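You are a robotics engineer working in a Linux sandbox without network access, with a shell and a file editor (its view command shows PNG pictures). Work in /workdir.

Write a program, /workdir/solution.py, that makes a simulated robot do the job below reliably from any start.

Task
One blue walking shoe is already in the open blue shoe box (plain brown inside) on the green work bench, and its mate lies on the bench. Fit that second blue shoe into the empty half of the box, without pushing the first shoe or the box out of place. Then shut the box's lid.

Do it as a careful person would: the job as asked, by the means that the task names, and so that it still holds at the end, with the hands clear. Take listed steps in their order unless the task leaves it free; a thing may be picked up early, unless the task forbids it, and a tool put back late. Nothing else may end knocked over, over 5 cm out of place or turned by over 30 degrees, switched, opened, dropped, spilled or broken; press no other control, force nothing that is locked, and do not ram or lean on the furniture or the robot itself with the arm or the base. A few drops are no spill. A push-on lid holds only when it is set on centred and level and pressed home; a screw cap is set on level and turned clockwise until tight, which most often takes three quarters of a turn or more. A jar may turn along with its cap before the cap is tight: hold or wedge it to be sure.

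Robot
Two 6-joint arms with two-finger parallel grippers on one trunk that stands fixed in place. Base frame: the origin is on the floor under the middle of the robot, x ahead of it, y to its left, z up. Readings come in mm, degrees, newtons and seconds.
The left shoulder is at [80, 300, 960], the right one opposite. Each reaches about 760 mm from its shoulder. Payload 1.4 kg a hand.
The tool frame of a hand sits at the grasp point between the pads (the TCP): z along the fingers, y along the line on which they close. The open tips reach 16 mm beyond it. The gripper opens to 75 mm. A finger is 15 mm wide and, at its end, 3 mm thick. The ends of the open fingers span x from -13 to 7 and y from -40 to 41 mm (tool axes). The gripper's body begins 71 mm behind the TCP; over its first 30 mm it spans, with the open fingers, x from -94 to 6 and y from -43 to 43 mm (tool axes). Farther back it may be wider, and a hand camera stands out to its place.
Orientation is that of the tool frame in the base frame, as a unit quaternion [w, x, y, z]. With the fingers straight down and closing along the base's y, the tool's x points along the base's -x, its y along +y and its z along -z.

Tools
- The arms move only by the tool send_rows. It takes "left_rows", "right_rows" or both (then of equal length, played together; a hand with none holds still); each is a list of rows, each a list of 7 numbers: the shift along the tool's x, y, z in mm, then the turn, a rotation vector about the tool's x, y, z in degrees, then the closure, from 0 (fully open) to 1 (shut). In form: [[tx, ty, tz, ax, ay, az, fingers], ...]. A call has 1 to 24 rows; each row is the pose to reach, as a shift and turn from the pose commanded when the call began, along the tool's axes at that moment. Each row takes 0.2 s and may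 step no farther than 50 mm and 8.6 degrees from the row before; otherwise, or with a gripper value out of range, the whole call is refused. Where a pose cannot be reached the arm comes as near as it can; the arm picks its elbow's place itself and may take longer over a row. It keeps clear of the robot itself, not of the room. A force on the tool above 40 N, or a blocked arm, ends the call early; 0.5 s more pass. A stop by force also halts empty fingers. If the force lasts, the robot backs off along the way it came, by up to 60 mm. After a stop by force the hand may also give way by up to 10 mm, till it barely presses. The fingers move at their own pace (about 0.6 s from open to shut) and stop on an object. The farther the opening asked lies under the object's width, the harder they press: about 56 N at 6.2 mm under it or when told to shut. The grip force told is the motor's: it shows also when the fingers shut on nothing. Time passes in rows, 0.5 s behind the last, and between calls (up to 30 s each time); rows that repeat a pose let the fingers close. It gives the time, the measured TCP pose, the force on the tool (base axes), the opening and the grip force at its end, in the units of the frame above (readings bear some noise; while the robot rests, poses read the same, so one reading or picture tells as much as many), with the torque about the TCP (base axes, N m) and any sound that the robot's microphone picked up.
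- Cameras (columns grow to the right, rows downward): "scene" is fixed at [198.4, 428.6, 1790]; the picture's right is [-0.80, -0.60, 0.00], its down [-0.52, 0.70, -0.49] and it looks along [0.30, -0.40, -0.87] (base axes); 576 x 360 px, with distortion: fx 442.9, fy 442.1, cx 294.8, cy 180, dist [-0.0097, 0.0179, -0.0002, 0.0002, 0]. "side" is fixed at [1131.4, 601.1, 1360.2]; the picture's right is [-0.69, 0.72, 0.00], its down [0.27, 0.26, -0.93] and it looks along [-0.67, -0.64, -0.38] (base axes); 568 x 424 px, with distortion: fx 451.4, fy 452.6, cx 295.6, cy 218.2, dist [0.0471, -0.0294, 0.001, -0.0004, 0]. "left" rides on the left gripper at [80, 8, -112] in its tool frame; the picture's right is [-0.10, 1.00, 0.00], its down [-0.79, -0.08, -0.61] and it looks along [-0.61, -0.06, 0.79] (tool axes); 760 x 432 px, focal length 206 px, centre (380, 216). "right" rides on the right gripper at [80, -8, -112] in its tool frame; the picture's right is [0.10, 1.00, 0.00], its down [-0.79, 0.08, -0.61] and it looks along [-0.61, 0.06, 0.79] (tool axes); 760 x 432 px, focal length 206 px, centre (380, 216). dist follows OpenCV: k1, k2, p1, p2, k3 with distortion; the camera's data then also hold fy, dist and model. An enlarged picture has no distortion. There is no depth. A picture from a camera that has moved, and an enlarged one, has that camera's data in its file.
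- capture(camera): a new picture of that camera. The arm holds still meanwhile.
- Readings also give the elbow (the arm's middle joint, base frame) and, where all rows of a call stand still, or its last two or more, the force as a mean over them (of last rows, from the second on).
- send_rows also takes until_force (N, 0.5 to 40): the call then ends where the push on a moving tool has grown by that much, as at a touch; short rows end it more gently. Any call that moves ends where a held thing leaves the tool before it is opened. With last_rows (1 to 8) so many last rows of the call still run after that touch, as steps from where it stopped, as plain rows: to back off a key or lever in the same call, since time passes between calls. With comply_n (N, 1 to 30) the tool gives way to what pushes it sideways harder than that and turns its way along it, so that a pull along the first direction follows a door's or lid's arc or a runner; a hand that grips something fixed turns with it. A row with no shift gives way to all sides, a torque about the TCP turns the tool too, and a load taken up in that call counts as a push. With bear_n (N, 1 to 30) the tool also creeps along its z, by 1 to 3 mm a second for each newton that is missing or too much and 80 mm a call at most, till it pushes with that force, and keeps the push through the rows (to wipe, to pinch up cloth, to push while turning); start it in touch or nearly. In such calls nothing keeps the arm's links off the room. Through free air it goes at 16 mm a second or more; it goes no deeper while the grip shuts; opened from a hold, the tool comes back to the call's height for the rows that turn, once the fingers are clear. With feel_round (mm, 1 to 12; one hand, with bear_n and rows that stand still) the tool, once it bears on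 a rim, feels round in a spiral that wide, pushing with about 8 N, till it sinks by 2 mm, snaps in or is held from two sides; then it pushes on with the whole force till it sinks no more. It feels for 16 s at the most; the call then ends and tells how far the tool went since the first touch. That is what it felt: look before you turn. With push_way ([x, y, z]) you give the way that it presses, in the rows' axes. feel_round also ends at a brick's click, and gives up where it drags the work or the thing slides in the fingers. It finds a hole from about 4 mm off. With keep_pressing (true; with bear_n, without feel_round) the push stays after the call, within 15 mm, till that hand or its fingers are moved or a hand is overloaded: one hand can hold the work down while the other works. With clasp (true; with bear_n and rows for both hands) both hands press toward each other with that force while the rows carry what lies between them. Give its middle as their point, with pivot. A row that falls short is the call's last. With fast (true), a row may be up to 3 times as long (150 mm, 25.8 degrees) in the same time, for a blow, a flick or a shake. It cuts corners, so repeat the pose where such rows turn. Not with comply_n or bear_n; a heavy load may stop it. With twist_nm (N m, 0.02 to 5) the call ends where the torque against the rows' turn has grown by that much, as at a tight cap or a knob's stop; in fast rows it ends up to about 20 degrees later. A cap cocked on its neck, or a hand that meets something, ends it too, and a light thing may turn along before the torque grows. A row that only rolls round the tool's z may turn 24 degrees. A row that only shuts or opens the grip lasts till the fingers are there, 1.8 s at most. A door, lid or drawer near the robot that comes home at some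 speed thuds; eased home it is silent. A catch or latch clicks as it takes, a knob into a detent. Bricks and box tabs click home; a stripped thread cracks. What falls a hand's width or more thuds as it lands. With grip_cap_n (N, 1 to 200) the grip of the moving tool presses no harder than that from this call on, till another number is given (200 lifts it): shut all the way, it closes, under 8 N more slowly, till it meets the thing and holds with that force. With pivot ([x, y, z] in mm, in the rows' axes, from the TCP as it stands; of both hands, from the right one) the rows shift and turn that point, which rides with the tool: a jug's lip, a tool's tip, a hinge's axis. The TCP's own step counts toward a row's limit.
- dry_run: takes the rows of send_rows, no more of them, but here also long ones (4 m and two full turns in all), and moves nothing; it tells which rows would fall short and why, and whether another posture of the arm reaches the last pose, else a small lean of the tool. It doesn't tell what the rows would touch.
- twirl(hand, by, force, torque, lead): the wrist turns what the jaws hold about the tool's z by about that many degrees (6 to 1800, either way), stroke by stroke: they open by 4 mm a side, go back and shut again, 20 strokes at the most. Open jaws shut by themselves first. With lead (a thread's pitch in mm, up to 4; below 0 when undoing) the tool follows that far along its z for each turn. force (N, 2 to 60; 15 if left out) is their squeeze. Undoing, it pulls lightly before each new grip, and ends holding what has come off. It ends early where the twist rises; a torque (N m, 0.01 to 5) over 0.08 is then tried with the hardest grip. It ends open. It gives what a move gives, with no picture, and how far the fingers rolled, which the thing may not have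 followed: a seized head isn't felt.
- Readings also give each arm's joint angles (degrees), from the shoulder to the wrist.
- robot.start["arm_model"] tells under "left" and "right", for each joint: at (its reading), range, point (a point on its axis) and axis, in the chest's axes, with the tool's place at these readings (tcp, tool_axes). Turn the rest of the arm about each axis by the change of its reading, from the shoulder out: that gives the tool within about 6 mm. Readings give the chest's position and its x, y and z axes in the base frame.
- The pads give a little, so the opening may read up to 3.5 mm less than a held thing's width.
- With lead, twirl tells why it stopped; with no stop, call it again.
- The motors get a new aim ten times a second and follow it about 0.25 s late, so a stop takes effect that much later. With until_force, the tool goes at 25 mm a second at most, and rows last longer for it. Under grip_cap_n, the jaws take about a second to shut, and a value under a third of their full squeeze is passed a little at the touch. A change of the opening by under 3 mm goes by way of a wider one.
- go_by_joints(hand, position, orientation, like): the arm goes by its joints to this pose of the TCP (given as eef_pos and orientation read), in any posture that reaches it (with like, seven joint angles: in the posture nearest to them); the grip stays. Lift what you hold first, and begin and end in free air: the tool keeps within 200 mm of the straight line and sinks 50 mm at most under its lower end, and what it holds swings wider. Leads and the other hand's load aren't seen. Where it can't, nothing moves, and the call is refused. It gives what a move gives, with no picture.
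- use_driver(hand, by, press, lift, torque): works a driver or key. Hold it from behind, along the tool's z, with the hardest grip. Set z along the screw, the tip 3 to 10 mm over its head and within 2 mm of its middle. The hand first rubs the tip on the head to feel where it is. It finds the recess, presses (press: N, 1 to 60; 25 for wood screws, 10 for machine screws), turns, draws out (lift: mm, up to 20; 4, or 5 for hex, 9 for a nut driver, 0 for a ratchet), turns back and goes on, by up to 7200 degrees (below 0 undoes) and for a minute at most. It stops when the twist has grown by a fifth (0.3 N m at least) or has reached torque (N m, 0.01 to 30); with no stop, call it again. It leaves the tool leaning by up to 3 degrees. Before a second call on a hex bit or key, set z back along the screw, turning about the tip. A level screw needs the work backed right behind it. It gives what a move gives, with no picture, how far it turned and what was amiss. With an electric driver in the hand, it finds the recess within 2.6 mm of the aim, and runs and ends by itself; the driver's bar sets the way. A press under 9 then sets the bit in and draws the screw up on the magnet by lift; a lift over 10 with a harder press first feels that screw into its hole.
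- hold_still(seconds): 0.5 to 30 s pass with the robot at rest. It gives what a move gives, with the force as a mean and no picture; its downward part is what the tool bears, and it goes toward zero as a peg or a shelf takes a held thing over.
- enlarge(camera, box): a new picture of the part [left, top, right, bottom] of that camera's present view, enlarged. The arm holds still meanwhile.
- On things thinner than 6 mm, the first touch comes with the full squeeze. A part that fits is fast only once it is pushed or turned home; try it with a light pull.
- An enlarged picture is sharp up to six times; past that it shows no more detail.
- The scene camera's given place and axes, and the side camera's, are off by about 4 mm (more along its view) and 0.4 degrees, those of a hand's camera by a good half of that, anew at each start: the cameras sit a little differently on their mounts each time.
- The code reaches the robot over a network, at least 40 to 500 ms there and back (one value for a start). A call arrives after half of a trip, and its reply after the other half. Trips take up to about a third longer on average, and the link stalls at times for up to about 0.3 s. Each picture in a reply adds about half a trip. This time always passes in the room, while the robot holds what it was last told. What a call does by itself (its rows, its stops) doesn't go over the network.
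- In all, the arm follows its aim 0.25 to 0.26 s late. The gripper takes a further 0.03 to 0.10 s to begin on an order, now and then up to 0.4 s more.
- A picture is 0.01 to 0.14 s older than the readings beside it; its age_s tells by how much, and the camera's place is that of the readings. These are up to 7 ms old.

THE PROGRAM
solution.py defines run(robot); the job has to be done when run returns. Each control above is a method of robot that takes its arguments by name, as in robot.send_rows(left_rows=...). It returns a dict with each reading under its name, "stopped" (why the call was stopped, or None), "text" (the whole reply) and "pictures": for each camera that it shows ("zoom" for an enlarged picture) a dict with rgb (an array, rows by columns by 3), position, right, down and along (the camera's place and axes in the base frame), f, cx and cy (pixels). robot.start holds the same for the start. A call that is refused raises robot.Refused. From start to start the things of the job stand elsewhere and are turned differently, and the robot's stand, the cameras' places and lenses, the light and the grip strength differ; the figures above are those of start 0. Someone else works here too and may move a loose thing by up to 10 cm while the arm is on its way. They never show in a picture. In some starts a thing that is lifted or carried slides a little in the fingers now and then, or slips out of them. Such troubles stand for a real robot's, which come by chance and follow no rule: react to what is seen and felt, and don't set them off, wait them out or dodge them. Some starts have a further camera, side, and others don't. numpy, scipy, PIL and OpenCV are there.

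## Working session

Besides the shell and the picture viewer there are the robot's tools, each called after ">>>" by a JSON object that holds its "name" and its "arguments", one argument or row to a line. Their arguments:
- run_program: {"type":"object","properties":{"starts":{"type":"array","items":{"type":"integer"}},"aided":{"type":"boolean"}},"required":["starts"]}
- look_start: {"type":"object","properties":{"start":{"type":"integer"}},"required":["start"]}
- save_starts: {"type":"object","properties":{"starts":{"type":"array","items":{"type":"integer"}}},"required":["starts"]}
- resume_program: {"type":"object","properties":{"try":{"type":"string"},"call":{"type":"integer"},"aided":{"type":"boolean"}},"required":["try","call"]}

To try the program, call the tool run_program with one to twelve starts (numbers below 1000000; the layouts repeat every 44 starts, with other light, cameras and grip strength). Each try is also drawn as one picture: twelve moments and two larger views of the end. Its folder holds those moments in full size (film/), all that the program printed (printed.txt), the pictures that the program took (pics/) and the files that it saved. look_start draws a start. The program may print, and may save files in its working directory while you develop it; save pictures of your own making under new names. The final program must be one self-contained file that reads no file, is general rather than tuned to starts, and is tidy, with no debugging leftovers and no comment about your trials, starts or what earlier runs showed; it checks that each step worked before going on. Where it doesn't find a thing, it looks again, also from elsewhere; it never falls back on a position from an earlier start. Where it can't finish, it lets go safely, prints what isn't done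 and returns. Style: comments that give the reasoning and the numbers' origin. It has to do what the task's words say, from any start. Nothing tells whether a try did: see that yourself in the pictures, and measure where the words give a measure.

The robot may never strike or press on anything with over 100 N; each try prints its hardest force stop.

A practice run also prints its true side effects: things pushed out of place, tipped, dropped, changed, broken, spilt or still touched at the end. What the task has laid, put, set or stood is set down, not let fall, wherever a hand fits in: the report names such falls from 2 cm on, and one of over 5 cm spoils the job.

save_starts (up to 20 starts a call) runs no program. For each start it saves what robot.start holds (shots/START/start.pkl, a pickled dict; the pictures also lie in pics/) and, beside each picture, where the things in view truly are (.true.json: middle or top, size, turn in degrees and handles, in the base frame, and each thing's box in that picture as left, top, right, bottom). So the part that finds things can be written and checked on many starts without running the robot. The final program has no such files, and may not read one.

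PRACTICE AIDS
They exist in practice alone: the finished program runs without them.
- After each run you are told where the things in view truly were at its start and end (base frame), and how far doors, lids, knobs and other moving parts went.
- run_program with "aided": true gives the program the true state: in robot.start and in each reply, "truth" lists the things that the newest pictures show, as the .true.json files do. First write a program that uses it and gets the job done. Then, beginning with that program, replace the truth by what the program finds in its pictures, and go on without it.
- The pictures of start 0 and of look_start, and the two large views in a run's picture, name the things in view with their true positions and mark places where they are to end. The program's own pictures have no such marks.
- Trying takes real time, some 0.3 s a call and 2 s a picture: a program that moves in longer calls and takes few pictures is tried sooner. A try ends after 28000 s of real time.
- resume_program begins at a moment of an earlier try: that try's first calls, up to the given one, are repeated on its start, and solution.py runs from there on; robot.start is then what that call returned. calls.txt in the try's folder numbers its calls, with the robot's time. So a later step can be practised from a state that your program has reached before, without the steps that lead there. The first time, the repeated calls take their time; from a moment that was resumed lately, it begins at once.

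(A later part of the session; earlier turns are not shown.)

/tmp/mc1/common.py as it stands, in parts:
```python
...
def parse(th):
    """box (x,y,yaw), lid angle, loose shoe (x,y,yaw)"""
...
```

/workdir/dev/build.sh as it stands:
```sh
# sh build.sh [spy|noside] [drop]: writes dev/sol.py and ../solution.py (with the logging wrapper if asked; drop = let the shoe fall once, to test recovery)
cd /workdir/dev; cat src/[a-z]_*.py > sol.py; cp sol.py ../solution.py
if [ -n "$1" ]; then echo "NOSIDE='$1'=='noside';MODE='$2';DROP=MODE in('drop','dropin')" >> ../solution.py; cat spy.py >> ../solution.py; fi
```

```bash
cd /workdir/dev; cat src/f_robot.py src/e_plan.py; cat spy.py
```

```text
# ---------------------------------------------------------------------------------------------
# Moving and looking
# ---------------------------------------------------------------------------------------------

# A row may step 50 mm and 8.6 degrees, so a degree of turn counts as 5.5 mm.
BRISK, STEADY, GENTLE = 36.0, 22.0, 9.0     # mm a row: with an empty hand, with the shoe, close to things
MOST_ROWS = 24
FREE_LEAD, LOADED_LEAD = 2.0, 4.5           # degrees by which a joint trails its aim, without and with the shoe
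MOST_LEAD = 10.0                            # a joint that trails so far is being held back
MOST_FRICTION = 16.0                        # mm; friction alone keeps the tool off by half of that
SMALL_TURNS = grid(*[np.arange(-12, 13, 2)] * 3)


def nearest_posture(hand, tool):
    """The posture for a tool pose.  Where a limit is in the way, the tool keeps its place and turns a little."""
    postures = posture_for(hand, turned_in_place(tool, SMALL_TURNS))
    best = np.argmin(length(SMALL_TURNS) - 10 * np.minimum(slack_of(postures), 0))
    return postures[best].clip(LOWEST, HIGHEST)


class Arms:
    """Moves the arms.  Their joints are soft, so each aim is kept as far ahead of the reading as it last was."""

    def __init__(self, robot, world):
        self.robot, self.world = robot, world
        self.note(robot.start)
        self.aims, self.gaps = dict(world.postures), dict(world.gaps)

    def note(self, reply):
        """Takes over the readings of a reply."""
        for hand in SIDE:
            tool = shift(reply[f"{hand}_eef_pos"])
            tool[:3, :3] = Rotation.from_quat(np.roll(reply[f"{hand}_orientation"], -1)).as_matrix()
            self.world.read[hand], self.world.postures[hand] = tool, posture_for(hand, tool)
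            self.world.gaps[hand] = reply[f"{hand}_finger_gap"]

    def rest(self, seconds=0.5):
        self.note(self.robot.hold_still(seconds=seconds))

    def lead(self, hand):
        return self.aims[hand] - self.world.postures[hand]

    def rows(self, hand, aims):
        steps = inverse(tool_of(hand, self.aims[hand])) @ tool_of(hand, aims)
        closure = np.full(len(aims), np.clip(1 - self.gaps[hand] / FULL_GAP, 0, 1))
        return {f"{hand}_rows": np.c_[place_of(steps), turn_of(steps), closure].tolist()}

    def send(self, hand, aims):
        """Sends a row for each of these postures."""
        for part in np.array_split(aims, -(-len(aims) // MOST_ROWS)):
            reply = self.robot.send_rows(**self.rows(hand, part))
            self.note(reply)
            self.aims[hand] = part[-1]
            if reply["stopped"] or np.abs(self.lead(hand)).max() > MOST_LEAD:
                self.give_in(hand, reply)

    def give_in(self, hand, reply):
        """Aims the arm at where it is.  The robot does so by itself, unless the arm was softly held back."""
        posture = self.world.postures[hand]
        if not reply["stopped"] and "out of reach" not in reply["text"]:
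            self.note(self.robot.send_rows(**self.rows(hand, np.linspace(self.aims[hand], posture, MOST_ROWS))))
        self.aims[hand] = posture
        raise Trouble(f"the {hand} arm did not get there ({reply['stopped'] or 'it fell short'})")

    def follow(self, hand, postures, pace):
        """Goes through these postures, straight in the joints, at an even pace of the tool."""
        # More lead than friction and load explain comes from a touch; keeping it would only press harder.
        most = LOADED_LEAD if hand in self.world.carrier.values() else FREE_LEAD
        corners = [self.aims[hand], *(np.array(postures) + self.lead(hand).clip(-most, most))]
        fine = np.concatenate([joint_steps(a, b, 4) for a, b in zip(corners, corners[1:])])
        tools = tool_of(hand, fine)
        steps = inverse(tools[:-1]) @ tools[1:]
        self.send(hand, spaced(fine, np.maximum(length(place_of(steps)), 5.5 * length(turn_of(steps))), pace)[1:])

    def slide(self, hand, tool, pace=GENTLE):
        """Goes straight till the tool reads this pose."""
        self.follow(hand, [nearest_posture(hand, step) for step in between(self.world.read[hand], tool, 5)[1:]], pace)

    def settle(self, hand, tool, tolerance):
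        """Goes straight to a pose, and again where friction or a load has kept the arm off it."""
        tool, before = tool_of(hand, nearest_posture(hand, tool)), np.inf
        for _ in range(4):
            off = inverse(tool) @ self.world.read[hand]
            distance = length(place_of(off))
            if distance < tolerance and length(turn_of(off)) < tolerance / 2:
                return
            if distance > max(MOST_FRICTION, before / 2):
                raise Trouble(f"something is in the {hand} hand's way")
            self.slide(hand, tool)
            before = distance

    def grip(self, hand, gap):
        """Sets the opening; five rows give the fingers the second that they need."""
        self.gaps[hand] = gap
        self.send(hand, np.tile(self.aims[hand], (5, 1)))


class Eyes:
    """Takes pictures and turns them into views."""

    def __init__(self, robot, world):
        self.robot, self.world = robot, world
        pictures = robot.start["pictures"]
        self.fixed = [camera for camera in ("scene", "side") if camera in pictures]
        world.read.update({camera: shift(pictures[camera]["position"]) for camera in self.fixed})
        self.casts = {camera: colour_cast(picture) for camera, picture in pictures.items()}
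        self.at_start = {camera: self.view(camera, picture) for camera, picture in pictures.items()}

    def view(self, camera, picture):
        return View(camera, picture, self.casts[camera], self.world.read[camera])

    def whole(self, cameras):
        return [self.view(camera, self.robot.capture(camera=camera)["pictures"][camera]) for camera in cameras]

    def close_ups(self, *names):
        """An enlarged view of these things together from each fixed camera that has them in sight."""
        points = np.concatenate([apply(self.world.pose(name), MESHES[name].points) for name in names])
        views = []
        for camera in self.fixed:
            whole = self.at_start[camera]
            pixels = whole.project(points)
            low, high = np.maximum(pixels.min(0) - 12, 0), np.minimum(pixels.max(0) + 12, whole.size)
            if (high - low > 30).all():
                reply = self.robot.enlarge(camera=camera, box=[int(side) for side in (*low, *high)])
                views.append(self.view(camera, reply["pictures"]["zoom"]))
        return views


# ---------------------------------------------------------------------------------------------
# Room to move
# ---------------------------------------------------------------------------------------------

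FREE_RADIUS = 740.0     # the bench's front, which the robot is stood up to, is free of tall things
LOW_THINGS = 26.0       # brushes and cloths lie about; only fingers and the shoe go lower than they
ROOMY = 25.0            # clearance on long moves: the arm strays by up to 2 cm from its path
WAY_STEP = 14.0         # ways are checked at steps of this much travel


def block_gaps(points, frame, blocks):
    """How far each point lies outside the nearest of these blocks."""
    local = frame[:3, :3].T @ (points.reshape(-1, 3) - place_of(frame)).T
    gaps = np.full(local.shape[1], np.inf)
    for low, high in np.array(blocks)[..., None]:
        outside = np.maximum(low - local, local - high)
        gaps = np.minimum(gaps, np.sqrt((np.maximum(outside, 0) ** 2).sum(0)) + np.minimum(outside.max(0), 0))
    return gaps.reshape(points.shape[:-1])


class Room:
    """What an arm has to keep clear of."""

    def __init__(self, blocks, outline, balls=None):
        self.blocks, self.balls = blocks, balls
        # Furniture stands behind the work, so all within the hull of robot and work is free of it.
        ring = apply(about(Z, np.arange(0, 360, 20)), [FREE_RADIUS * X])[:, 0]
        self.fence = ConvexHull(np.concatenate([ring, outline])[:, :2]).equations

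    def around(self, balls):
        """A list of how far a set of balls is from touching each thing but the bench."""
        centres = balls[..., :3].reshape(-1, 3)
        gaps = [ROOMY - (centres[:, :2] @ self.fence[:, :2].T + self.fence[:, 2]).max(1)]
        gaps += [block_gaps(centres, frame, blocks) for frame, blocks in self.blocks]
        if self.balls is not None:
            gaps.append((cdist(centres, self.balls[:, :3]) - self.balls[:, 3]).min(1))
        return [(gap.reshape(balls.shape[:-1]) - balls[..., 3]).min(-1) for gap in gaps]

    def around_arm(self, hand, posture, gap):
        balls = arm_balls(hand, posture, gap)
        heights = balls[..., 2] - balls[..., 3] - BENCH_Z
        heights[..., FINGERS:] -= LOW_THINGS
        # Folded up, the hand and its camera come near the arm's own foot and upper arm.
        foot = moved_balls(shift(np.broadcast_to(arm_base(hand), np.shape(posture)[:-1] + (3,))), FOOT_BALLS)
        near, far = np.concatenate([foot, balls[..., -3:, :]], -2)[..., None, :], balls[..., None, FINGERS:HAND, :]
        folded = (length(near[..., :3] - far[..., :3]) - near[..., 3] - far[..., 3]).min((-1, -2))
        return self.around(balls) + [heights.min(-1), folded]

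    def around_shoe(self, shoe):
        balls = moved_balls(shoe, SHOE_BALLS)
        return self.around(balls) + [(balls[..., 0] - balls[..., 3]).min(-1) - TRUNK_FRONT]

    def for_arm(self, hand, posture, gap):
        return np.min(self.around_arm(hand, posture, gap), 0)

    def for_shoe(self, shoe):
        return np.min(self.around_shoe(shoe), 0)


def height_of(shoe):
    """Of the shoe's lowest point over the bench."""
    return apply(shoe, RIGHT_SHOE.points[::2])[..., 2].min(-1) - BENCH_Z


def shortfall(value, wanted, least):
    """A cost: nothing from `wanted` up, 1 at `least`, and out of the question below that."""
    return np.where(value < least, np.inf, (np.maximum(wanted - value, 0) / (wanted - least)) ** 2)


def pose_cost(room, hand, tools, gap, wanted=ROOMY, least=4.0):
    """How hard it is for the arm to stand at these tool poses."""
    postures = posture_for(hand, tools)
    cost = shortfall(slack_of(postures), 16, 2)
    reached = np.isfinite(cost)
    if reached.any():
        cost[reached] += 2 * shortfall(room.for_arm(hand, postures[reached], gap), wanted, least)
    return cost


def joint_steps(first, last, step):
    return np.linspace(first, last, int(travel(first, last) / step) + 2)


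def spaced(way, steps, spacing):
    """Postures at an even spacing along a way, given the length of each of its steps."""
    along = np.r_[0, np.cumsum(steps)]
    marks = np.linspace(0, along[-1], int(along[-1] / spacing) + 2)
    return np.stack([np.interp(marks, along, joint) for joint in way.T], 1)


class WayFinder:
    """Finds a way between two postures.  `gaps` gives, for some postures, a row of clearances for each obstacle."""

    def __init__(self, gaps, first, last, random):
        self.gaps, self.random = gaps, random
        self.ends = np.array([first, last])
        self.at_ends = gaps(self.ends)
        self.low = np.maximum(self.ends.min(0) - 50, LOWEST + 3)
        self.high = np.minimum(self.ends.max(0) + 50, HIGHEST - 3)

    def find(self):
        for margin in (1.4 * ROOMY, 0.9 * ROOMY, 0.5 * ROOMY):
            way = self.any_way(margin)
            if way is not None:
                return self.eased(self.shortened(way, margin), margin)
        raise Trouble("there is no free way for the arm")

    def blocked(self, postures, margin):
        # An end may lie close to an obstacle; the way then has to draw away from that one.
        near_end = (self.at_ends[:, None] - 1.5 + 0.08 * travel(postures[:, None], self.ends)).min(-1)
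        return (self.gaps(postures) < np.minimum(margin, near_end)).any(0)

    def any_way(self, margin):
        """The straight way, or else where trees of ways that grow from both ends meet."""
        def grow(tree, target):
            way = tree[travel(np.array([way[-1] for way in tree]), target).argmin()]
            steps = joint_steps(way[-1], target, WAY_STEP)
            free = np.argmax(np.r_[self.blocked(steps, margin), True])
            tree.append(np.concatenate([way, steps[1:free if free == len(steps) else free * 3 // 4]]))
            return tree[-1][-1]

        trees = [[self.ends[:1]], [self.ends[1:]]]
        if np.allclose(grow(trees[0], self.ends[1]), self.ends[1]):
            return trees[0][-1]
        for count in range(700):
            one, other = trees[count % 2], trees[1 - count % 2]
            target = self.random.uniform(self.low, self.high)
            # Every other target lies close to the tree, so that it finds its way out of a tight corner.
            if count % 4 > 1:
                target = one[self.random.integers(len(one))][-1] + self.random.normal(0, 60, 6) / MM_PER_DEGREE
            reached = grow(one, target.clip(self.low, self.high))
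            if np.allclose(grow(other, reached), reached):
                return np.concatenate([trees[0][-1], trees[1][-1][::-1]])
        return None

    def shortened(self, way, margin):
        """Straightens pieces of a way at random, in some of the joints at a time."""
        for _ in range(250):
            start, end = np.sort(self.random.integers(-3, len(way) + 3, 2).clip(0, len(way) - 1))
            piece = way[start:end + 1]
            straight = np.where(self.random.random(6) < 0.6, np.linspace(piece[0], piece[-1], len(piece)), piece)
            if not np.allclose(straight, piece) and not self.blocked(straight, margin).any():
                piece[:] = straight
        return way

    def eased(self, way, margin):
        """Lets a way settle like a rubber band that all obstacles within twice the roomy distance repel."""
        probes = np.concatenate([np.zeros((1, 6)), np.diag(1 / MM_PER_DEGREE)])
        best = np.inf, way
        for _ in range(40):
            way = spaced(way, travel(way[:-1], way[1:]), WAY_STEP)
            strain = 1 + ((np.maximum(2 * ROOMY - self.gaps(way[:, None] + probes), 0) / 15) ** 3).sum(0)
            cost = strain[:, 0].mean() * travel(way[:-1], way[1:]).sum()
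            if cost < best[0] and not self.blocked(way, margin).any():
                best = cost, way.copy()
            # The smoothing below pulls a bend in by a quarter of the step squared over its radius.
            push = WAY_STEP ** 2 / 4 * np.log(strain[1:-1, :1] / strain[1:-1, 1:]) / MM_PER_DEGREE
            way[1:-1] = (way[1:-1] + push).clip(np.minimum(self.low, way[1:-1]), np.maximum(self.high, way[1:-1]))
            way[1:-1] = (way[:-2] + 2 * way[1:-1] + way[2:]) / 4
        return best[1]


# ---------------------------------------------------------------------------------------------
# Ways to hold the shoe and to bring it into the box
# ---------------------------------------------------------------------------------------------

PINCH_GAP = 42.0        # open so far, the inner finger goes down the middle of the 46 mm opening
< truncated lines 296-343 >
    waiting = above(shoe, pinches)
    waiting = turned_in_place(waiting, give * outward_axis(hand, waiting))
    return np.maximum(pose_cost(room, hand, shoe @ pinches, PINCH_GAP), pose_cost(room, hand, waiting, PINCH_GAP))


# Ways down into the box: the shoe's roll, then its place along the box and its lean at the bottom,
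# and the same over the rim.  Higher up the arm reaches less far, so it may have to lean more there.
DESCENTS = np.array([row for row in grid((0, 9, 18), (-10, 0, 10), (0, 5), (-24, -12, 0, 12, 24), (0, 8, 16, 26))
                     if row[4] >= row[2]])
DESCENT_DRAWBACK = (np.abs(DESCENTS) / [22, 100, 25, 250, 60]).sum(1)       # landing level matters most
DESCENT_STEPS = 9
OVER_RIM = 24.0         # more than the arm sags under the shoe


def descent(room, hand, hold, goal):
    """The cost and the tool poses of the best way down to `goal`, for a shoe at `hold` in the tool."""
    floor = goal[2, 3] - BENCH_Z
    top = BOX_H + OVER_RIM if floor > 0 else ABOVE_PINCH
    level = goal @ inverse(hold)
    outward = outward_axis(hand, level)
    sideways = goal[:3, 0] * np.sign(goal[:3, 0] @ outward)
    roll, low_place, low_lean, high_place, high_lean = DESCENTS.T[:, :, None, None]
    part = np.linspace(1, 0, DESCENT_STEPS)[:, None]
    tools = shift((low_place + part * (high_place - low_place)) * goal[:3, 0]) @ level
    tools = turned_in_place(tools, roll * sideways + (low_lean + part * (high_lean - low_lean)) * outward)
    postures = posture_for(hand, tools[:, -1])
    usable = slack_of(postures) > 0
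    if not usable.any():
        return np.inf, None
    tools = tools[usable]
    tools = shift((floor + part * (top - floor) - height_of(tools @ hold)[..., None]) * Z) @ tools
    postures = posture_for(hand, tools)
    cost = DESCENT_DRAWBACK[usable] + 1.5 * shortfall(slack_of(postures).min(1), 14, 0)
    # Clearances are slow to reckon, so only the best ways so far are checked, for the shoe and then the arm.
    best = np.argsort(cost)[:90]
    if not np.isfinite(cost[best[0]]):
        return np.inf, None
    cost[best] += 3 * shortfall(room.for_shoe(tools[best] @ hold).min(1), 11, 0)
    best = best[np.argsort(cost[best])[:20]]
    cost[best] += 3 * shortfall(room.for_arm(hand, postures[best], RELEASE_GAP).min(1), 18, 0)
    index = best[np.argmin(cost[best])]
    return cost[index], tools[index]


def best_descent(room, hand, hold, goals):
    return min((descent(room, hand, hold, goal) for goal in goals), key=lambda found: found[0])


Route = namedtuple("Route", "cost hand pinch hold stop")    # `stop` is a pose on the bench, or None for the box
EXTRA_STEP = 1.5        # the cost of setting the shoe down once more, or of raising the lid first


def likeness(route):
    """By hand and hold, and by lean: from 1 for the route's own pinch to little where the fingers are 20 mm off it."""
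    alike = np.exp(-length(apply(PINCHES - route.pinch, FINGER_BALLS[:, :3])).mean(-1) / 15)
    return np.concatenate([alike * (hand == route.hand) for hand in SIDE])


def best_route(room, shoe, goals, spots, mistrust):
    """The first leg of the cheapest way into the box, with up to two stops at `spots` on the bench.

    `mistrust` is a further cost for each pinch, both to take the shoe up and to bring it into the box.
    """
    def costs(poses, leans, give=0.0):
        """By pose, by hand and hold, and by lean."""
        by_hand = [pinch_cost(room, hand, poses[:, None, None], PINCHES[:, :leans], give) for hand in SIDE]
        return np.concatenate(by_hand, 1) + LEAN_DRAWBACKS[:leans] + give / 3

    by_lean = np.minimum(*(costs(shoe[None], len(LEANS), give)[0] for give in (0.0, 10.0))) + mistrust
    take = by_lean.min(1)
    if not np.isfinite(take).any():
        return Route(np.inf, None, None, None, None)
    onward = finish = mistrust[:, 0] + [best_descent(room, hand, hold, goals)[0] for hand in SIDE for hold in HOLDS]
    if (take + finish).min() > take.min() + EXTRA_STEP + finish.min() and len(spots):
        there = np.concatenate([costs(part, 2) for part in np.array_split(spots, len(spots) // 50 + 1)])
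        set_down = there[..., 0] + EXTRA_STEP + length(place_of(spots) - place_of(shoe))[:, None] / 750
        for _ in range(2):      # each pass allows one more stop
            by_stop = set_down + (there.min(2) + onward).min(1, keepdims=True)
            onward = np.minimum(finish, by_stop.min(0))
    best = np.argmin(take + onward)
    hand, kind = divmod(best, len(HOLDS))
    stop = spots[by_stop[:, best].argmin()] if onward[best] < finish[best] else None
    return Route(take[best] + onward[best], list(SIDE)[hand], PINCHES[kind, by_lean[best].argmin()], HOLDS[kind], stop)


# ---------------------------------------------------------------------------------------------
# Ways to swing the lid.  The box is so light that a hand holding the lid would drag it about, so
# the shut fingers only push on the lid's outer face, where it is free to slide and to give way.
# ---------------------------------------------------------------------------------------------

# Where the fingertip goes, as x and the distance from the hinge: some 25 mm inside the lid's edges.
PUSH_POINTS = np.concatenate([grid((-131, 131), (75, 100, 130, 160, 187)), grid((-70, 0, 70), (187,))])
# The hand's bearing against the line from its shoulder, its angle from straight up, and its roll.
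PUSH_KIND_STEPS = (15, 12, 30)
PUSH_KINDS = grid(range(-5, 6), range(5, 16), range(-4, 5)) * PUSH_KIND_STEPS
PUSH_TURNS = about(Z, PUSH_KINDS[:, 0]) @ about(Y, PUSH_KINDS[:, 1]) @ about(Z, PUSH_KINDS[:, 2])
FINGERTIP = np.array([-3.0, 0.0, 13.0])
STAND_OFF = 35.0        # the fingers begin and end so far from the lid
PUSH_STEP = 8.0         # degrees of the lid from one planned pose to the next
SOLID_LID = [((-BOX_X, -LID_DEPTH, -FLAP_DEPTH), (BOX_X, 0, 2))]    # too thick to pass between a finger's balls


def laid_on_lid(room, hand, tools, lid, height):
    """Moves tools, with their tips in the lid's plane, out till the fingers lie on it, and `height` more.

    Gives them with their costs.  Fingers that point away from the face meet the lid at its edge; if they
    do so steeply, it slides off them.
    """
    balls = moved_balls(inverse(lid) @ tools, hand_balls(hand, 0.0))
    x, y, z, radius = np.moveaxis(balls[:, :FINGERS], -1, 0)
    over_lid = (np.abs(x) < BOX_X + radius / 2) & (y > -LID_DEPTH - radius / 2)
    lift = np.where(over_lid, radius + 2 - z, 0).max(1)
    body = balls[:, FINGERS:]
    body_gap = (block_gaps(body[..., :3] + lift[:, None, None] * Z, np.eye(4), SOLID_LID) - body[..., 3]).min(1)
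    tools = shift(np.outer(lift + height, lid[:3, 2])) @ tools
    return tools, (pose_cost(room, hand, tools, 0.0, least=8.0) + shortfall(-lift, -10, -32)
                   + shortfall(body_gap, 18, 4))


def lid_push(room, hand, box, first, last):
    """The cost and the tool poses of the best push from one angle of the lid to another."""
    lids = lid_frame(box, np.linspace(first, last, int(abs(first - last) / PUSH_STEP) + 2))
    lids = np.concatenate([lids[:1], lids, lids[-1:]])
    heights = np.r_[STAND_OFF, np.zeros(len(lids) - 2), STAND_OFF]
    # From one pose to the next the hand may turn to a neighbouring kind.
    apart = length((PUSH_KINDS[:, None] - PUSH_KINDS) / PUSH_KIND_STEPS)
    turning = np.where(apart < 1.5, 0.4 * apart ** 2, np.inf)
    best = np.inf, None
    for x, radius in PUSH_POINTS:
        total, steps = np.zeros(len(PUSH_TURNS)), []
        for lid, height in zip(lids, heights):
            tip = place_of(lid @ shift([x, -radius, height]))
            bearing = np.degrees(np.arctan2(*(tip - arm_base(hand))[1::-1]))
            tools = shift(tip) @ about(Z, bearing) @ PUSH_TURNS @ shift(-FINGERTIP)
            steps.append((tools, (total + turning).argmin(1)))
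            total = (total + turning).min(1)
            alive = np.isfinite(total)
            if not alive.any():
                break
            tools[alive], costs = laid_on_lid(room, hand, tools[alive], lid, height)
            total[alive] += costs
        # Near the hinge a push takes more force, and an error of place makes more of an angle.
        cost, kind, way = total.min() / len(lids) + (50 / radius) ** 2, total.argmin(), []
        if cost < best[0]:
            for tools, came_from in steps[::-1]:
                way.insert(0, tools[kind])
                kind = came_from[kind]
            best = cost, np.array(way)
    return best




# ---- dev only ----
import pickle, time, copy
np.set_printoptions(suppress=True, precision=1, linewidth=200)
DBG=open('dbg.txt','w')
_print=print
def say(*a): _print(*a,file=DBG,flush=True)
def print(*a): _print(*a);say('%3d'%len(CALLS),*a)
LOG=[];CALLS=[];TRUTH={}
class Spy:
    def __init__(s,r):
        s.r=r;s.start=r.start;s.Refused=r.Refused;s.t(r.start)
        if NOSIDE: s.start=dict(r.start);s.start['pictures']={k:v for k,v in r.start['pictures'].items() if k!='side'}
    def t(s,o):
        if o.get('truth'): TRUTH.setdefault('all',[]).append(o['truth'])
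    def __getattr__(s,n):
        def f(**k):
            o=getattr(s.r,n)(**k);s.t(o)
            CALLS.append((n,k,{a:b for a,b in o.items() if a not in('pictures',)}))
            if 'heard' in o['text']: say('#',len(CALLS),[l for l in o['text'].split('\n') if 'heard' in l])
            return o
        return f
_vi=View.__init__
def vi(s,camera,picture,cast,carrier):
    if MODE=='blind' and camera not in SIDE:
        _vi(s,camera,picture,cast,carrier);t=min((t for t in TRUTH['all'][0] if t['name']=='walking shoe'),key=lambda t:t['centre'][2])
        P=apply(about(Z,np.arange(0,360,20)),[[165,0,-40],[165,0,40]]).reshape(-1,3)+t['centre'];picture=dict(picture)
        picture['rgb']=cv2.fillConvexPoly(np.array(picture['rgb'],order='C'),cv2.convexHull(s.project(P).astype(np.int32)),(70,45,30))
    _vi(s,camera,picture,cast,carrier);p=dict(picture);p['rgb']=cv2.imencode('.png',np.ascontiguousarray(p['rgb']))[1];s.raw=(camera,p,cast,carrier)
View.__init__=vi
def truths():
    box=None;sh={};lid=None
    for th in TRUTH.get('all',[])[-6:]:
        for t in th:
            if t['name']=='blue shoe box' and 'centre' in t: box=t
            if t['name'].endswith('box lid'): lid=t['now']
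        s=[t for t in th if t['name']=='walking shoe']
        if len(s)>=len(sh): sh=s
    return box,lid,sh
def report(w,tag,found=None):
    box,lid,sh=truths();o='%3d %s'%(len(CALLS),tag)
    if box and 'box' in w.own:
        B=on_bench(*box['centre'][:2],box['yaw']);E=inverse(B)@w.pose('box');o+=' box%s lid%+.0f'%(np.r_[(w.pose('box')-B)[:2,3],heading_of(E)],w.lid_angle-(lid or 0))
        if 'shoe' in w.own and sh:
            S=inverse(w.pose('box'))@w.pose('shoe');c=apply(S,[[0,0,39]])[0]
            t=min(sh,key=lambda t:length(apply(inverse(B),[t['centre']])[0]-c));tc=apply(inverse(B),[t['centre']])[0]
            o+=' shoe%s'%np.r_[c-tc,(heading_of(S)-t['yaw']+box['yaw']+180)%360-180,tilt_of(S)-t['tilt']]
    if found: o+=' '+' '.join('%s.%s=%.2f/%d'%(c[:2],n[:2],p.mean(),len(p)) for (c,n),p in found.items() if n in('box','shoe') and len(p)>9)
    say(o)
_fit=World.fit
def fit(w,views):
    st=copy.deepcopy({k:getattr(w,k) for k in('own','read','postures','gaps','carrier')});f=_fit(w,views)
    if not(LOG and LOG[-1]['ids']==[id(v) for v in views] and LOG[-1]['call']==len(CALLS)):
        LOG.append(dict(call=len(CALLS),ids=[id(v) for v in views],state=st,views=[v.raw for v in views],truth=truths()))
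    LOG[-1]['after']=dict(w.own)
    return f
World.fit=fit
_look=Job.look
def look(s,*a,**k):
    f=_look(s,*a,**k);report(s.world,'look',f);return f
Job.look=look
_send=Arms.send
def send(s,hand,aims):
    try:_send(s,hand,aims)
    finally: CALLS[-1][2].update(aim=s.aims[hand],hand=hand,q=s.world.postures[hand],held=s.world.carrier.get('shoe'),shoe=s.world.own.get('shoe'))
Arms.send=send
def kind_of(p):
    k,l=np.argwhere(np.abs(PINCHES-p).max((2,3))<1e-6)[0];return str(HOLD_KINDS[k].astype(int).tolist()+[LEANS[l]]).replace(' ','')
if DROP:
    _pib=Job.put_in_box
    def pib(s):
        if getattr(s,'dropped',0): return _pib(s)
        s.dropped=1;h=s.holder;rng=np.random.default_rng(int(abs(s.world.read['scene'][0,3])*10));room=s.room(h);side=rng.random()<.35
        for _ in range(20000):
            if side:
                g=shift([*rng.uniform(-100,100,2),0])@s.taken_from@about(Z,rng.uniform(-50,50))@about(X,rng.choice([-1,1])*75);g=shift((50-height_of(g))*Z)@g
            else:
                g=s.world.pose('box')@shift([rng.uniform(-110,110),rng.uniform(-130,10),0])@about(Z,rng.uniform(-35,35)+180*rng.integers(2))@about(X,rng.uniform(-20,20));g=shift((140-height_of(g))*Z)@g
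            q=posture_for(h,g@inverse(s.hold()))
            if slack_of(q)>5 and room.for_arm(h,q,7)>25 and room.for_shoe(g)>25 and read_map(s.world.inside,place_of(g)[None])[0]>110: break
        else: q=posture_for(h,s.way_down(s.goals())[0])
        if MODE=='dropin': q=posture_for(h,s.way_down(s.goals())[0])
        s.go(h,q);s.arms.rest();s.arms.grip(h,30);s.arms.grip(h,0);raise Trouble('DEV DROP')
    Job.put_in_box=pib
if MODE=='pinch':
    def work(s):
        s.search('box');s.search('shoe');s.survey('box','first shoe','shoe');w=s.world;w.map_bench(s.eyes.whole(['scene'])[0]);done=set()
        _g=Arms.grip
        def grip(a,hand,gap):
            if gap==0: say('   at',(inverse(w.pose('shoe'))@w.pose(hand))[:3,3]-s.pin[:3,3],'lead',a.lead(hand))
            _g(a,hand,gap)
        Arms.grip=grip
        for _ in range(9):
            c=np.array([pinch_cost(s.room(but=['shoe']),h,w.pose('shoe'),PINCHES[:,:2]) for h in SIDE]);c=np.maximum(c,c[...,:1])
            new=lambda k,l:(HOLD_KINDS[k,2] in(0,50,52))*2+(HOLD_KINDS[k,3] not in(-72,-52))+l*.6
            opts=[(new(k,l)+w.random.random()*1.5-sum(d[0]==k%(len(HOLDS)//2) for d in done),h,k,l) for h,k,l in np.argwhere(c<1.5) if (k%(len(HOLDS)//2),l) not in done]
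            if not opts: break
            _,h,k,l=max(opts);done.add((k%(len(HOLDS)//2),l));h=list(SIDE)[h];s.pin=PINCHES[k,l];say('PINCH',h,kind_of(s.pin))
            if travel(w.postures[OTHER[h]],PARKED[OTHER[h]])>60: s.park()
            try:
                rt=Route(0,h,s.pin,HOLDS[k],None);s.line_up(rt);s.take(rt);E=inverse(w.own['shoe'])
                say('   held',E[:3,3]-PINCHES[k,0,:3,3],turn_of(E@HOLDS[k]),w.gaps[h])
            except Trouble as t: say('   TROUBLE',t)
            s.free_hands();s.look(['shoe'],hand=h)
    Job.work=work
_br=best_route
def best_route(*a):
    r=_br(*a);say('route %.1f'%r.cost,r.hand,r.hand and kind_of(r.pinch),None if r.stop is None else (r.stop[:2,3],round(heading_of(r.stop))),len(a[3]));return r
_run=run
def run(robot):
    t=time.process_time()
    try:_run(Spy(robot))
    finally:
        pickle.dump((LOG,CALLS),open('log.pkl','wb'));say('cpu %.0f calls %d'%(time.process_time()-t,len(CALLS)))
```

```bash
cd /workdir/dev; sh build.sh noside; python -c "import ast;ast.parse(open('/workdir/solution.py').read())"; grep -n "FAR_OFF" -r src | head; grep -n "def best_fit" -A22 src/d_vision.py
```

```text
src/g_job.py:95:            found = self.world.best_fit(views, hand, FAR_OFF, MESHES)
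src/d_vision.py:153:FAR_OFF = shift(grid(*[(-14, 14)] * 3))     # two degrees at the shoulder put a far-stretched hand off by so much
373:    def best_fit(self, views, name, poses, judged):
374-        """Fits from each of these poses of a thing, and from its last, and keeps the fit that explains most edges."""
375-        before, best = dict(self.own), (-np.inf, dict(self.own), {})
376-        for pose in list(poses) + ([before[name]] if name in before else []):
377-            self.own = {**before, name: pose}
378-            found = self.fit(views)
379-            score = sum((part - 0.3).sum() for (_, thing), part in found.items() if thing in judged)
380-            if score > best[0]:
381-                best = score, self.own, found
382-        self.own = best[1]
383-        return best[2]
384-
385-    def find_box(self, views):
386-        """Searches all the bench within the arms' reach for the box."""
387-        places = grid(np.arange(280, 860, 16), np.arange(-560, 560, 16), [BENCH_Z])
388-        parts = [(BOX, np.eye(4)), (LID, self.own["lid"]), (LEFT_SHOE, self.own["first shoe"])]
389-        poses = self.candidates(views, parts, about(Z, np.arange(0, 360, 6)), places, BOX_PARTS, 4)
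390-        return self.best_fit(views, "box", poses, BOX_PARTS)
391-
392-    def find_first_shoe(self, views):
393-        return self.best_fit(views, "first shoe", IN_BOX, ["first shoe"])
394-
395-    def find_shoe(self, views):
```

>>> {"name": "run_program", "arguments": {
  "starts": [886,918,882,905],
  "aided": true
}}

```text
start 886: the program ran to its end; ended at 348 s after 177 calls; force stops 0; side effects: none; picture: runs/029_start886/film.png
truly, at the start (base frame, mm): walking shoe middle [675.0, -19.0, 819.0], turned 5.0 degrees; blue shoe box lid middle [400.0, 251.0, 959.0], turned to 143.3 degrees (shut 0.0, open 150.0); middle bench drawer middle [273.0, 443.0, 662.0], slid to 0.0 (shut 0.0, open 330.0); walking shoe middle [523.0, 340.0, 823.0], turned 125.0 degrees; blue shoe box middle [569.0, 368.0, 833.0], turned 125.0 degrees; olive duster middle [334.0, 665.0, 793.0], its own corners [[334.0, 752.0, 781.0], [265.0, 653.0, 782.0], [314.0, 603.0, 782.0], [404.0, 685.0, 782.0]], 36% lying open
truly, at the end (base frame, mm): walking shoe middle [632.0, 413.0, 840.0], turned -60.0 degrees; blue shoe box lid middle [605.0, 370.0, 887.0], turned to -0.0 degrees (shut 0.0, open 150.0); olive duster middle [334.0, 665.0, 793.0], its own corners [[334.0, 752.0, 781.0], [265.0, 653.0, 782.0], [314.0, 603.0, 782.0], [404.0, 685.0, 782.0]], 36% lying open; school shoe middle [244.0, 775.0, 815.0], turned 49.0 degrees; tie of the olive duster middle [406.0, 732.0, 782.0]; middle bench drawer middle [273.0, 443.0, 662.0], slid to 0.0 (shut 0.0, open 330.0); school shoe middle [166.0, 851.0, 815.0], turned 49.0 degrees; dark shoe brush middle [460.0, 785.0, 799.0], turned -39.0 degrees; left small cupboard door middle [647.0,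 589.0, 1002.0], turned to 0.0 degrees (shut 0.0, open 112.0)
truly, parts that move: blue shoe box lid turns from 0 (shut) to 150 (open) degrees: 143.3 at the start, -0 to 150 on the way, -0 at the end; middle bench drawer slides from 0 (shut) to 330 (open) mm: 0 at the start, 0 to 0 on the way, 0 at the end; left small cupboard door turns from 0 (shut) to 112 (open) degrees: 0 at the start, 0 to 0 on the way, 0 at the end; right bench drawer slides from 0 (shut) to 330 (open) mm: 0 at the start, 0 to 0 on the way, 0 at the end; right small cupboard door turns from 0 (shut) to 112 (open) degrees: 0 at the start, 0 to 0 on the way, 0 at the end
Looking again: the arm cannot set the shoe down there with this hold.
Looking again: the shoe is no longer where it was.
Looking again: the arm cannot set the shoe down there with this hold.
Done: both shoes are in the box, and its lid is shut.

start 918: the program ran to its end; ended at 367 s after 166 calls; force stops 0; side effects: none; picture: runs/029_start918/film.png
truly, at the start (base frame, mm): walking shoe middle [460.0, -217.0, 819.0], turned 163.0 degrees; blue shoe box lid middle [532.0, -144.0, 948.0], turned to 150.0 degrees (shut 0.0, open 150.0); right bench drawer middle [506.0, -337.0, 662.0], slid to 0.0 (shut 0.0, open 330.0); blue shoe box middle [530.0, 68.0, 833.0], turned -179.0 degrees; middle bench drawer middle [506.0, 170.0, 662.0], slid to 0.0 (shut 0.0, open 330.0); walking shoe middle [528.0, 15.0, 823.0], turned -179.0 degrees; olive duster middle [706.0, 284.0, 793.0], its own corners [[768.0, 346.0, 781.0], [649.0, 325.0, 782.0], [649.0, 255.0, 782.0], [770.0, 249.0, 782.0]], 36% lying open; school shoe middle [721.0, 425.0, 815.0], turned 4.0 degrees; school shoe middle [719.0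, 535.0, 815.0], turned 4.0 degrees
truly, at the end (base frame, mm): walking shoe middle [525.0, 117.0, 823.0], turned 0.0 degrees; blue shoe box lid middle [530.0, 75.0, 887.0], turned to -0.0 degrees (shut 0.0, open 150.0)
truly, parts that move: blue shoe box lid turns from 0 (shut) to 150 (open) degrees: 150 at the start, -0 to 150 on the way, -0 at the end; right bench drawer slides from 0 (shut) to 330 (open) mm: 0 at the start, 0 to 0 on the way, 0 at the end; middle bench drawer slides from 0 (shut) to 330 (open) mm: 0 at the start, 0 to 0 on the way, 0 at the end; right small cupboard door turns from 0 (shut) to 112 (open) degrees: 0 at the start, 0 to 0 on the way, 0 at the end; left small cupboard door turns from 0 (shut) to 112 (open) degrees: 0 at the start, 0 to 0 on the way, 0 at the end
Looking again: the right arm did not get there (stopped in row 8 (right hand): the held thing left the tool; the commanded pose is now the measured one).
Done: both shoes are in the box, and its lid is shut.

start 882: the program ran to its end; ended at 427 s after 191 calls; force stops 0; side effects: none; picture: runs/029_start882/film.png
truly, at the start (base frame, mm): walking shoe middle [483.0, -281.0, 819.0], turned -161.0 degrees; blue shoe box lid middle [596.0, -134.0, 948.0], turned to 150.0 degrees (shut 0.0, open 150.0); right bench drawer middle [506.0, -287.0, 662.0], slid to 0.0 (shut 0.0, open 330.0); middle bench drawer middle [506.0, 220.0, 662.0], slid to 0.0 (shut 0.0, open 330.0); sole brush middle [596.0, -480.0, 797.0], turned -70.0 degrees; blue shoe box middle [586.0, 78.0, 833.0], turned -177.0 degrees; olive duster middle [706.0, 334.0, 793.0], its own corners [[768.0, 396.0, 781.0], [649.0, 375.0, 782.0], [649.0, 305.0, 782.0],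 [770.0, 299.0, 782.0]], 36% lying open; walking shoe middle [585.0, 25.0, 823.0], turned -177.0 degrees; school shoe middle [721.0, 475.0, 815.0], turned 4.0 degrees; tie of the olive duster middle [805.0, 330.0, 782.0]; school shoe middle [719.0, 585.0, 815.0], turned 4.0 degrees
truly, at the end (base frame, mm): walking shoe middle [572.0, 123.0, 823.0], turned 2.0 degrees; blue shoe box lid middle [586.0, 85.0, 887.0], turned to -0.0 degrees (shut 0.0, open 150.0); sole brush middle [596.0, -480.0, 797.0], turned -70.0 degrees
truly, parts that move: blue shoe box lid turns from 0 (shut) to 150 (open) degrees: 150 at the start, -0 to 150 on the way, -0 at the end; right bench drawer slides from 0 (shut) to 330 (open) mm: 0 at the start, 0 to 0 on the way, 0 at the end; middle bench drawer slides from 0 (shut) to 330 (open) mm: 0 at the start, 0 to 0 on the way, 0 at the end; right small cupboard door turns from 0 (shut) to 112 (open) degrees: 0 at the start, 0 to 0 on the way, 0 at the end; left small cupboard door turns from 0 (shut) to 112 (open) degrees: 0 at the start, 0 to 0 on the way, 0 at the end
Looking again: the shoe is no longer where it was.
Looking again: the right arm did not get there (stopped in row 1 (right hand): the held thing left the tool; the commanded pose is now the measured one).
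Looking again: the right arm did not get there (stopped in row 2 (right hand): the held thing left the tool; the commanded pose is now the measured one).
Done: both shoes are in the box, and its lid is shut.

start 905: the program ran to its end; ended at 200 s after 104 calls; force stops 0; side effects: blue box was pushed out of place; picture: runs/029_start905/film.png
truly, at the start (base frame, mm): walking shoe middle [449.0, -396.0, 819.0], turned 112.0 degrees; blue shoe box top [493.0, -57.0, 783.0], turned -7.0 degrees; blue shoe box lid middle [517.0, 154.0, 948.0], turned to 150.0 degrees (shut 0.0, open 150.0); olive duster middle [656.0, 234.0, 793.0], its own corners [[718.0, 296.0, 781.0], [599.0, 275.0, 782.0], [599.0, 205.0, 782.0], [720.0, 199.0, 782.0]], 36% lying open; middle bench drawer middle [456.0, 120.0, 662.0], slid to 0.0 (shut 0.0, open 330.0); school shoe middle [671.0, 375.0, 815.0], turned 4.0 degrees; walking shoe middle [502.0, -5.0, 823.0], turned -7.0 degrees; school shoe middle [669.0, 485.0, 815.0], turned 4.0 degrees; sole brush middle [600.0, -482.0, 797.0], turned -70.0 degrees; right bench drawer middle [456.0, -387.0, 662.0], slid to 0.0 (shut 0.0, open 330.0); blue shoe box middle [493.0, -57.0, 833.0], turned -7.0 degrees; tie of the olive duster middle [755.0, 230.0, 782.0]; dark shoe brush middle [830.0, 230.0, 799.0], turned -84.0 degrees
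truly, at the end (base frame, mm): walking shoe middle [553.0, -283.0, 823.0], turned -177.0 degrees; blue shoe box lid middle [549.0, -242.0, 887.0], turned to -0.0 degrees (shut 0.0, open 150.0)
truly, parts that move: blue shoe box lid turns from 0 (shut) to 150 (open) degrees: 150 at the start, -0 to 150 on the way, -0 at the end; middle bench drawer slides from 0 (shut) to 330 (open) mm: 0 at the start, 0 to 0 on the way, 0 at the end; right bench drawer slides from 0 (shut) to 330 (open) mm: 0 at the start, 0 to 0 on the way, 0 at the end; right small cupboard door turns from 0 (shut) to 112 (open) degrees: 0 at the start, 0 to 0 on the way, 0 at the end; left small cupboard door turns from 0 (shut) to 112 (open) degrees: 0 at the start, 0 to 0 on the way, 0 at the end
Done: both shoes are in the box, and its lid is shut.
```

```bash
cd /workdir; cat runs/029_start905/dbg.txt; cat runs/029_start905/printed.txt | tail -20; cat dev/calls.py; cat dev/tr.py
```

```text
  3 look box[-16.7   4.9   0.8] lid+1 sc.bo=0.91/305
  6 look box[-14.7   5.2   0.8] lid+1 shoe[-2.5 -3.3  0.  -0.6  0. ] sc.sh=0.77/207
 12 look box[-15.1   3.7   0.9] lid+1 shoe[-2.2 -1.3  0.  -0.6  0. ] sc.bo=0.91/477 sc.sh=0.75/204
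route 0.5 right [-1,180,43,-50,7.0] None 1242
 18 look box[-15.1   3.7   0.9] lid+1 shoe[ 0.6 -2.1  0.  -0.7  0. ] sc.sh=0.73/192 ri.sh=0.87/93
 23 look box[-15.1   3.7   0.9] lid+1 shoe[ 1.2 -2.3 -0.  -0.6  0. ] sc.sh=0.73/169 ri.sh=0.85/101
 31 look box[-15.1   3.7   0.9] lid+1 shoe[ 2.2 -2.1  0.5  0.2  1. ] sc.sh=0.68/150 ri.sh=0.47/69
 35 look box[-9.   2.3  0.8] lid+0 shoe[-1.5 -2.4  5.5 -0.1 -0.3] sc.bo=0.94/274 sc.sh=0.88/140 ri.bo=0.71/34 ri.sh=0.60/74
 40 look box[-6.9  0.8  0.8] lid+0 shoe[-0.9 -1.9  4.2 -0.2  0. ] sc.bo=0.93/269 sc.sh=0.87/129 ri.bo=0.72/41 ri.sh=0.59/70
 45 look box[-5.9 -0.5  0.8] lid+1 shoe[-2.2  0.4  1.6 -0.5 -2.1] sc.bo=0.94/275 sc.sh=0.87/113 ri.bo=0.66/83 ri.sh=0.56/67
 54 look box[-6.1  0.4  0.9] lid+1 shoe[-1.8  1.4  0.  -1.6  0. ] sc.bo=0.92/243 sc.sh=0.75/73 ri.bo=0.69/86 ri.sh=0.77/112
 57 look box[-10.3   3.5   0.8] lid+0 shoe[-1.2  2.5  0.  -1.4  0. ] sc.bo=0.89/270 sc.sh=0.77/71
 60 look sc.bo=0.85/169 sc.sh=0.80/44
 65 look box[-10.9  11.8   0.7] lid-40 shoe[-1.7  3.2  0.  -0.9  0. ] sc.bo=0.84/169 sc.sh=0.70/47 le.bo=0.59/144 le.sh=0.86/17
 72 look box[-56.4 187.1  -5. ] lid-85 shoe[-14.2   6.2  -0.   -4.    0. ] sc.bo=0.05/207 sc.sh=0.00/56
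 75 look box[-58.1 187.1  -2. ] lid-85 shoe[-14.7   6.8  -0.   -7.    0. ] sc.bo=0.04/281 sc.sh=0.00/80
 78 look sc.bo=0.86/314 sc.sh=0.26/13
 81 look sc.bo=0.72/196 sc.sh=0.27/15
 87 look box[-10.9   2.2   0.4] lid-2 shoe[-38.6  81.8  -0.  172.7   0. ] sc.bo=0.69/196 sc.sh=0.19/23 le.bo=0.25/26 le.sh=0.18/34
# 93 ['heard: thud']
 97 look box[-12.1   5.4   0.3] lid+1 shoe[-37.8  73.2  -0.  172.6   0. ] sc.bo=0.96/216
101 look box[-12.    5.1   0.3] lid+1 shoe[-37.7  73.    0.  172.6   0. ] sc.bo=0.96/219
104 look sc.bo=0.95/214
104 Done: both shoes are in the box, and its lid is shut.
cpu 70 calls 104
Done: both shoes are in the box, and its lid is shut.
from sol import *
import pickle,sys
np.set_printoptions(suppress=True,precision=1,linewidth=200)
L,C=pickle.load(open(f'../runs/{sys.argv[1]}/log.pkl','rb'))
for i in range(int(sys.argv[2]),min(int(sys.argv[3]),len(C))+1):
    n,k,o=C[i-1]
    if n=='send_rows' and 'hand' in o:
        h=o['hand'];print(i,h[0],len(k[h+'_rows']),'q',o['q'].round().astype(int),'lead',o['aim']-o['q'],'p',np.array(o[h+'_eef_pos']).round().astype(int),'F',np.array(o[h+'_contact_force']).round().astype(int),o[h+'_finger_gap'],(o['stopped'] or '')[:60])
        if len(sys.argv)>4: print([l for l in o['text'].split('\n') if not l.startswith(('left_','right_','chest','time'))])
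from replay import *
L,C=getlog(sys.argv[1]);last={}
for i,(n,k,c) in enumerate(C,1):
    if not int(sys.argv[2])<=i<=int(sys.argv[3]): continue
    o=['%s%s'%(t['name'][-3:],[round(x) for x in (*t['centre'],t['yaw'],t['tilt'])] if 'now' not in t else round(t['now'])) for t in sorted(c.get('truth',[]),key=lambda t:t['name']) if ('walking' in t['name'] or 'blue' in t['name']) and 'centre' in t]
    new=[x for x in o if x not in last];last.update({x:1 for x in o})
    if new: print(i,n[:4],' '.join(new).replace(', ',','))
```

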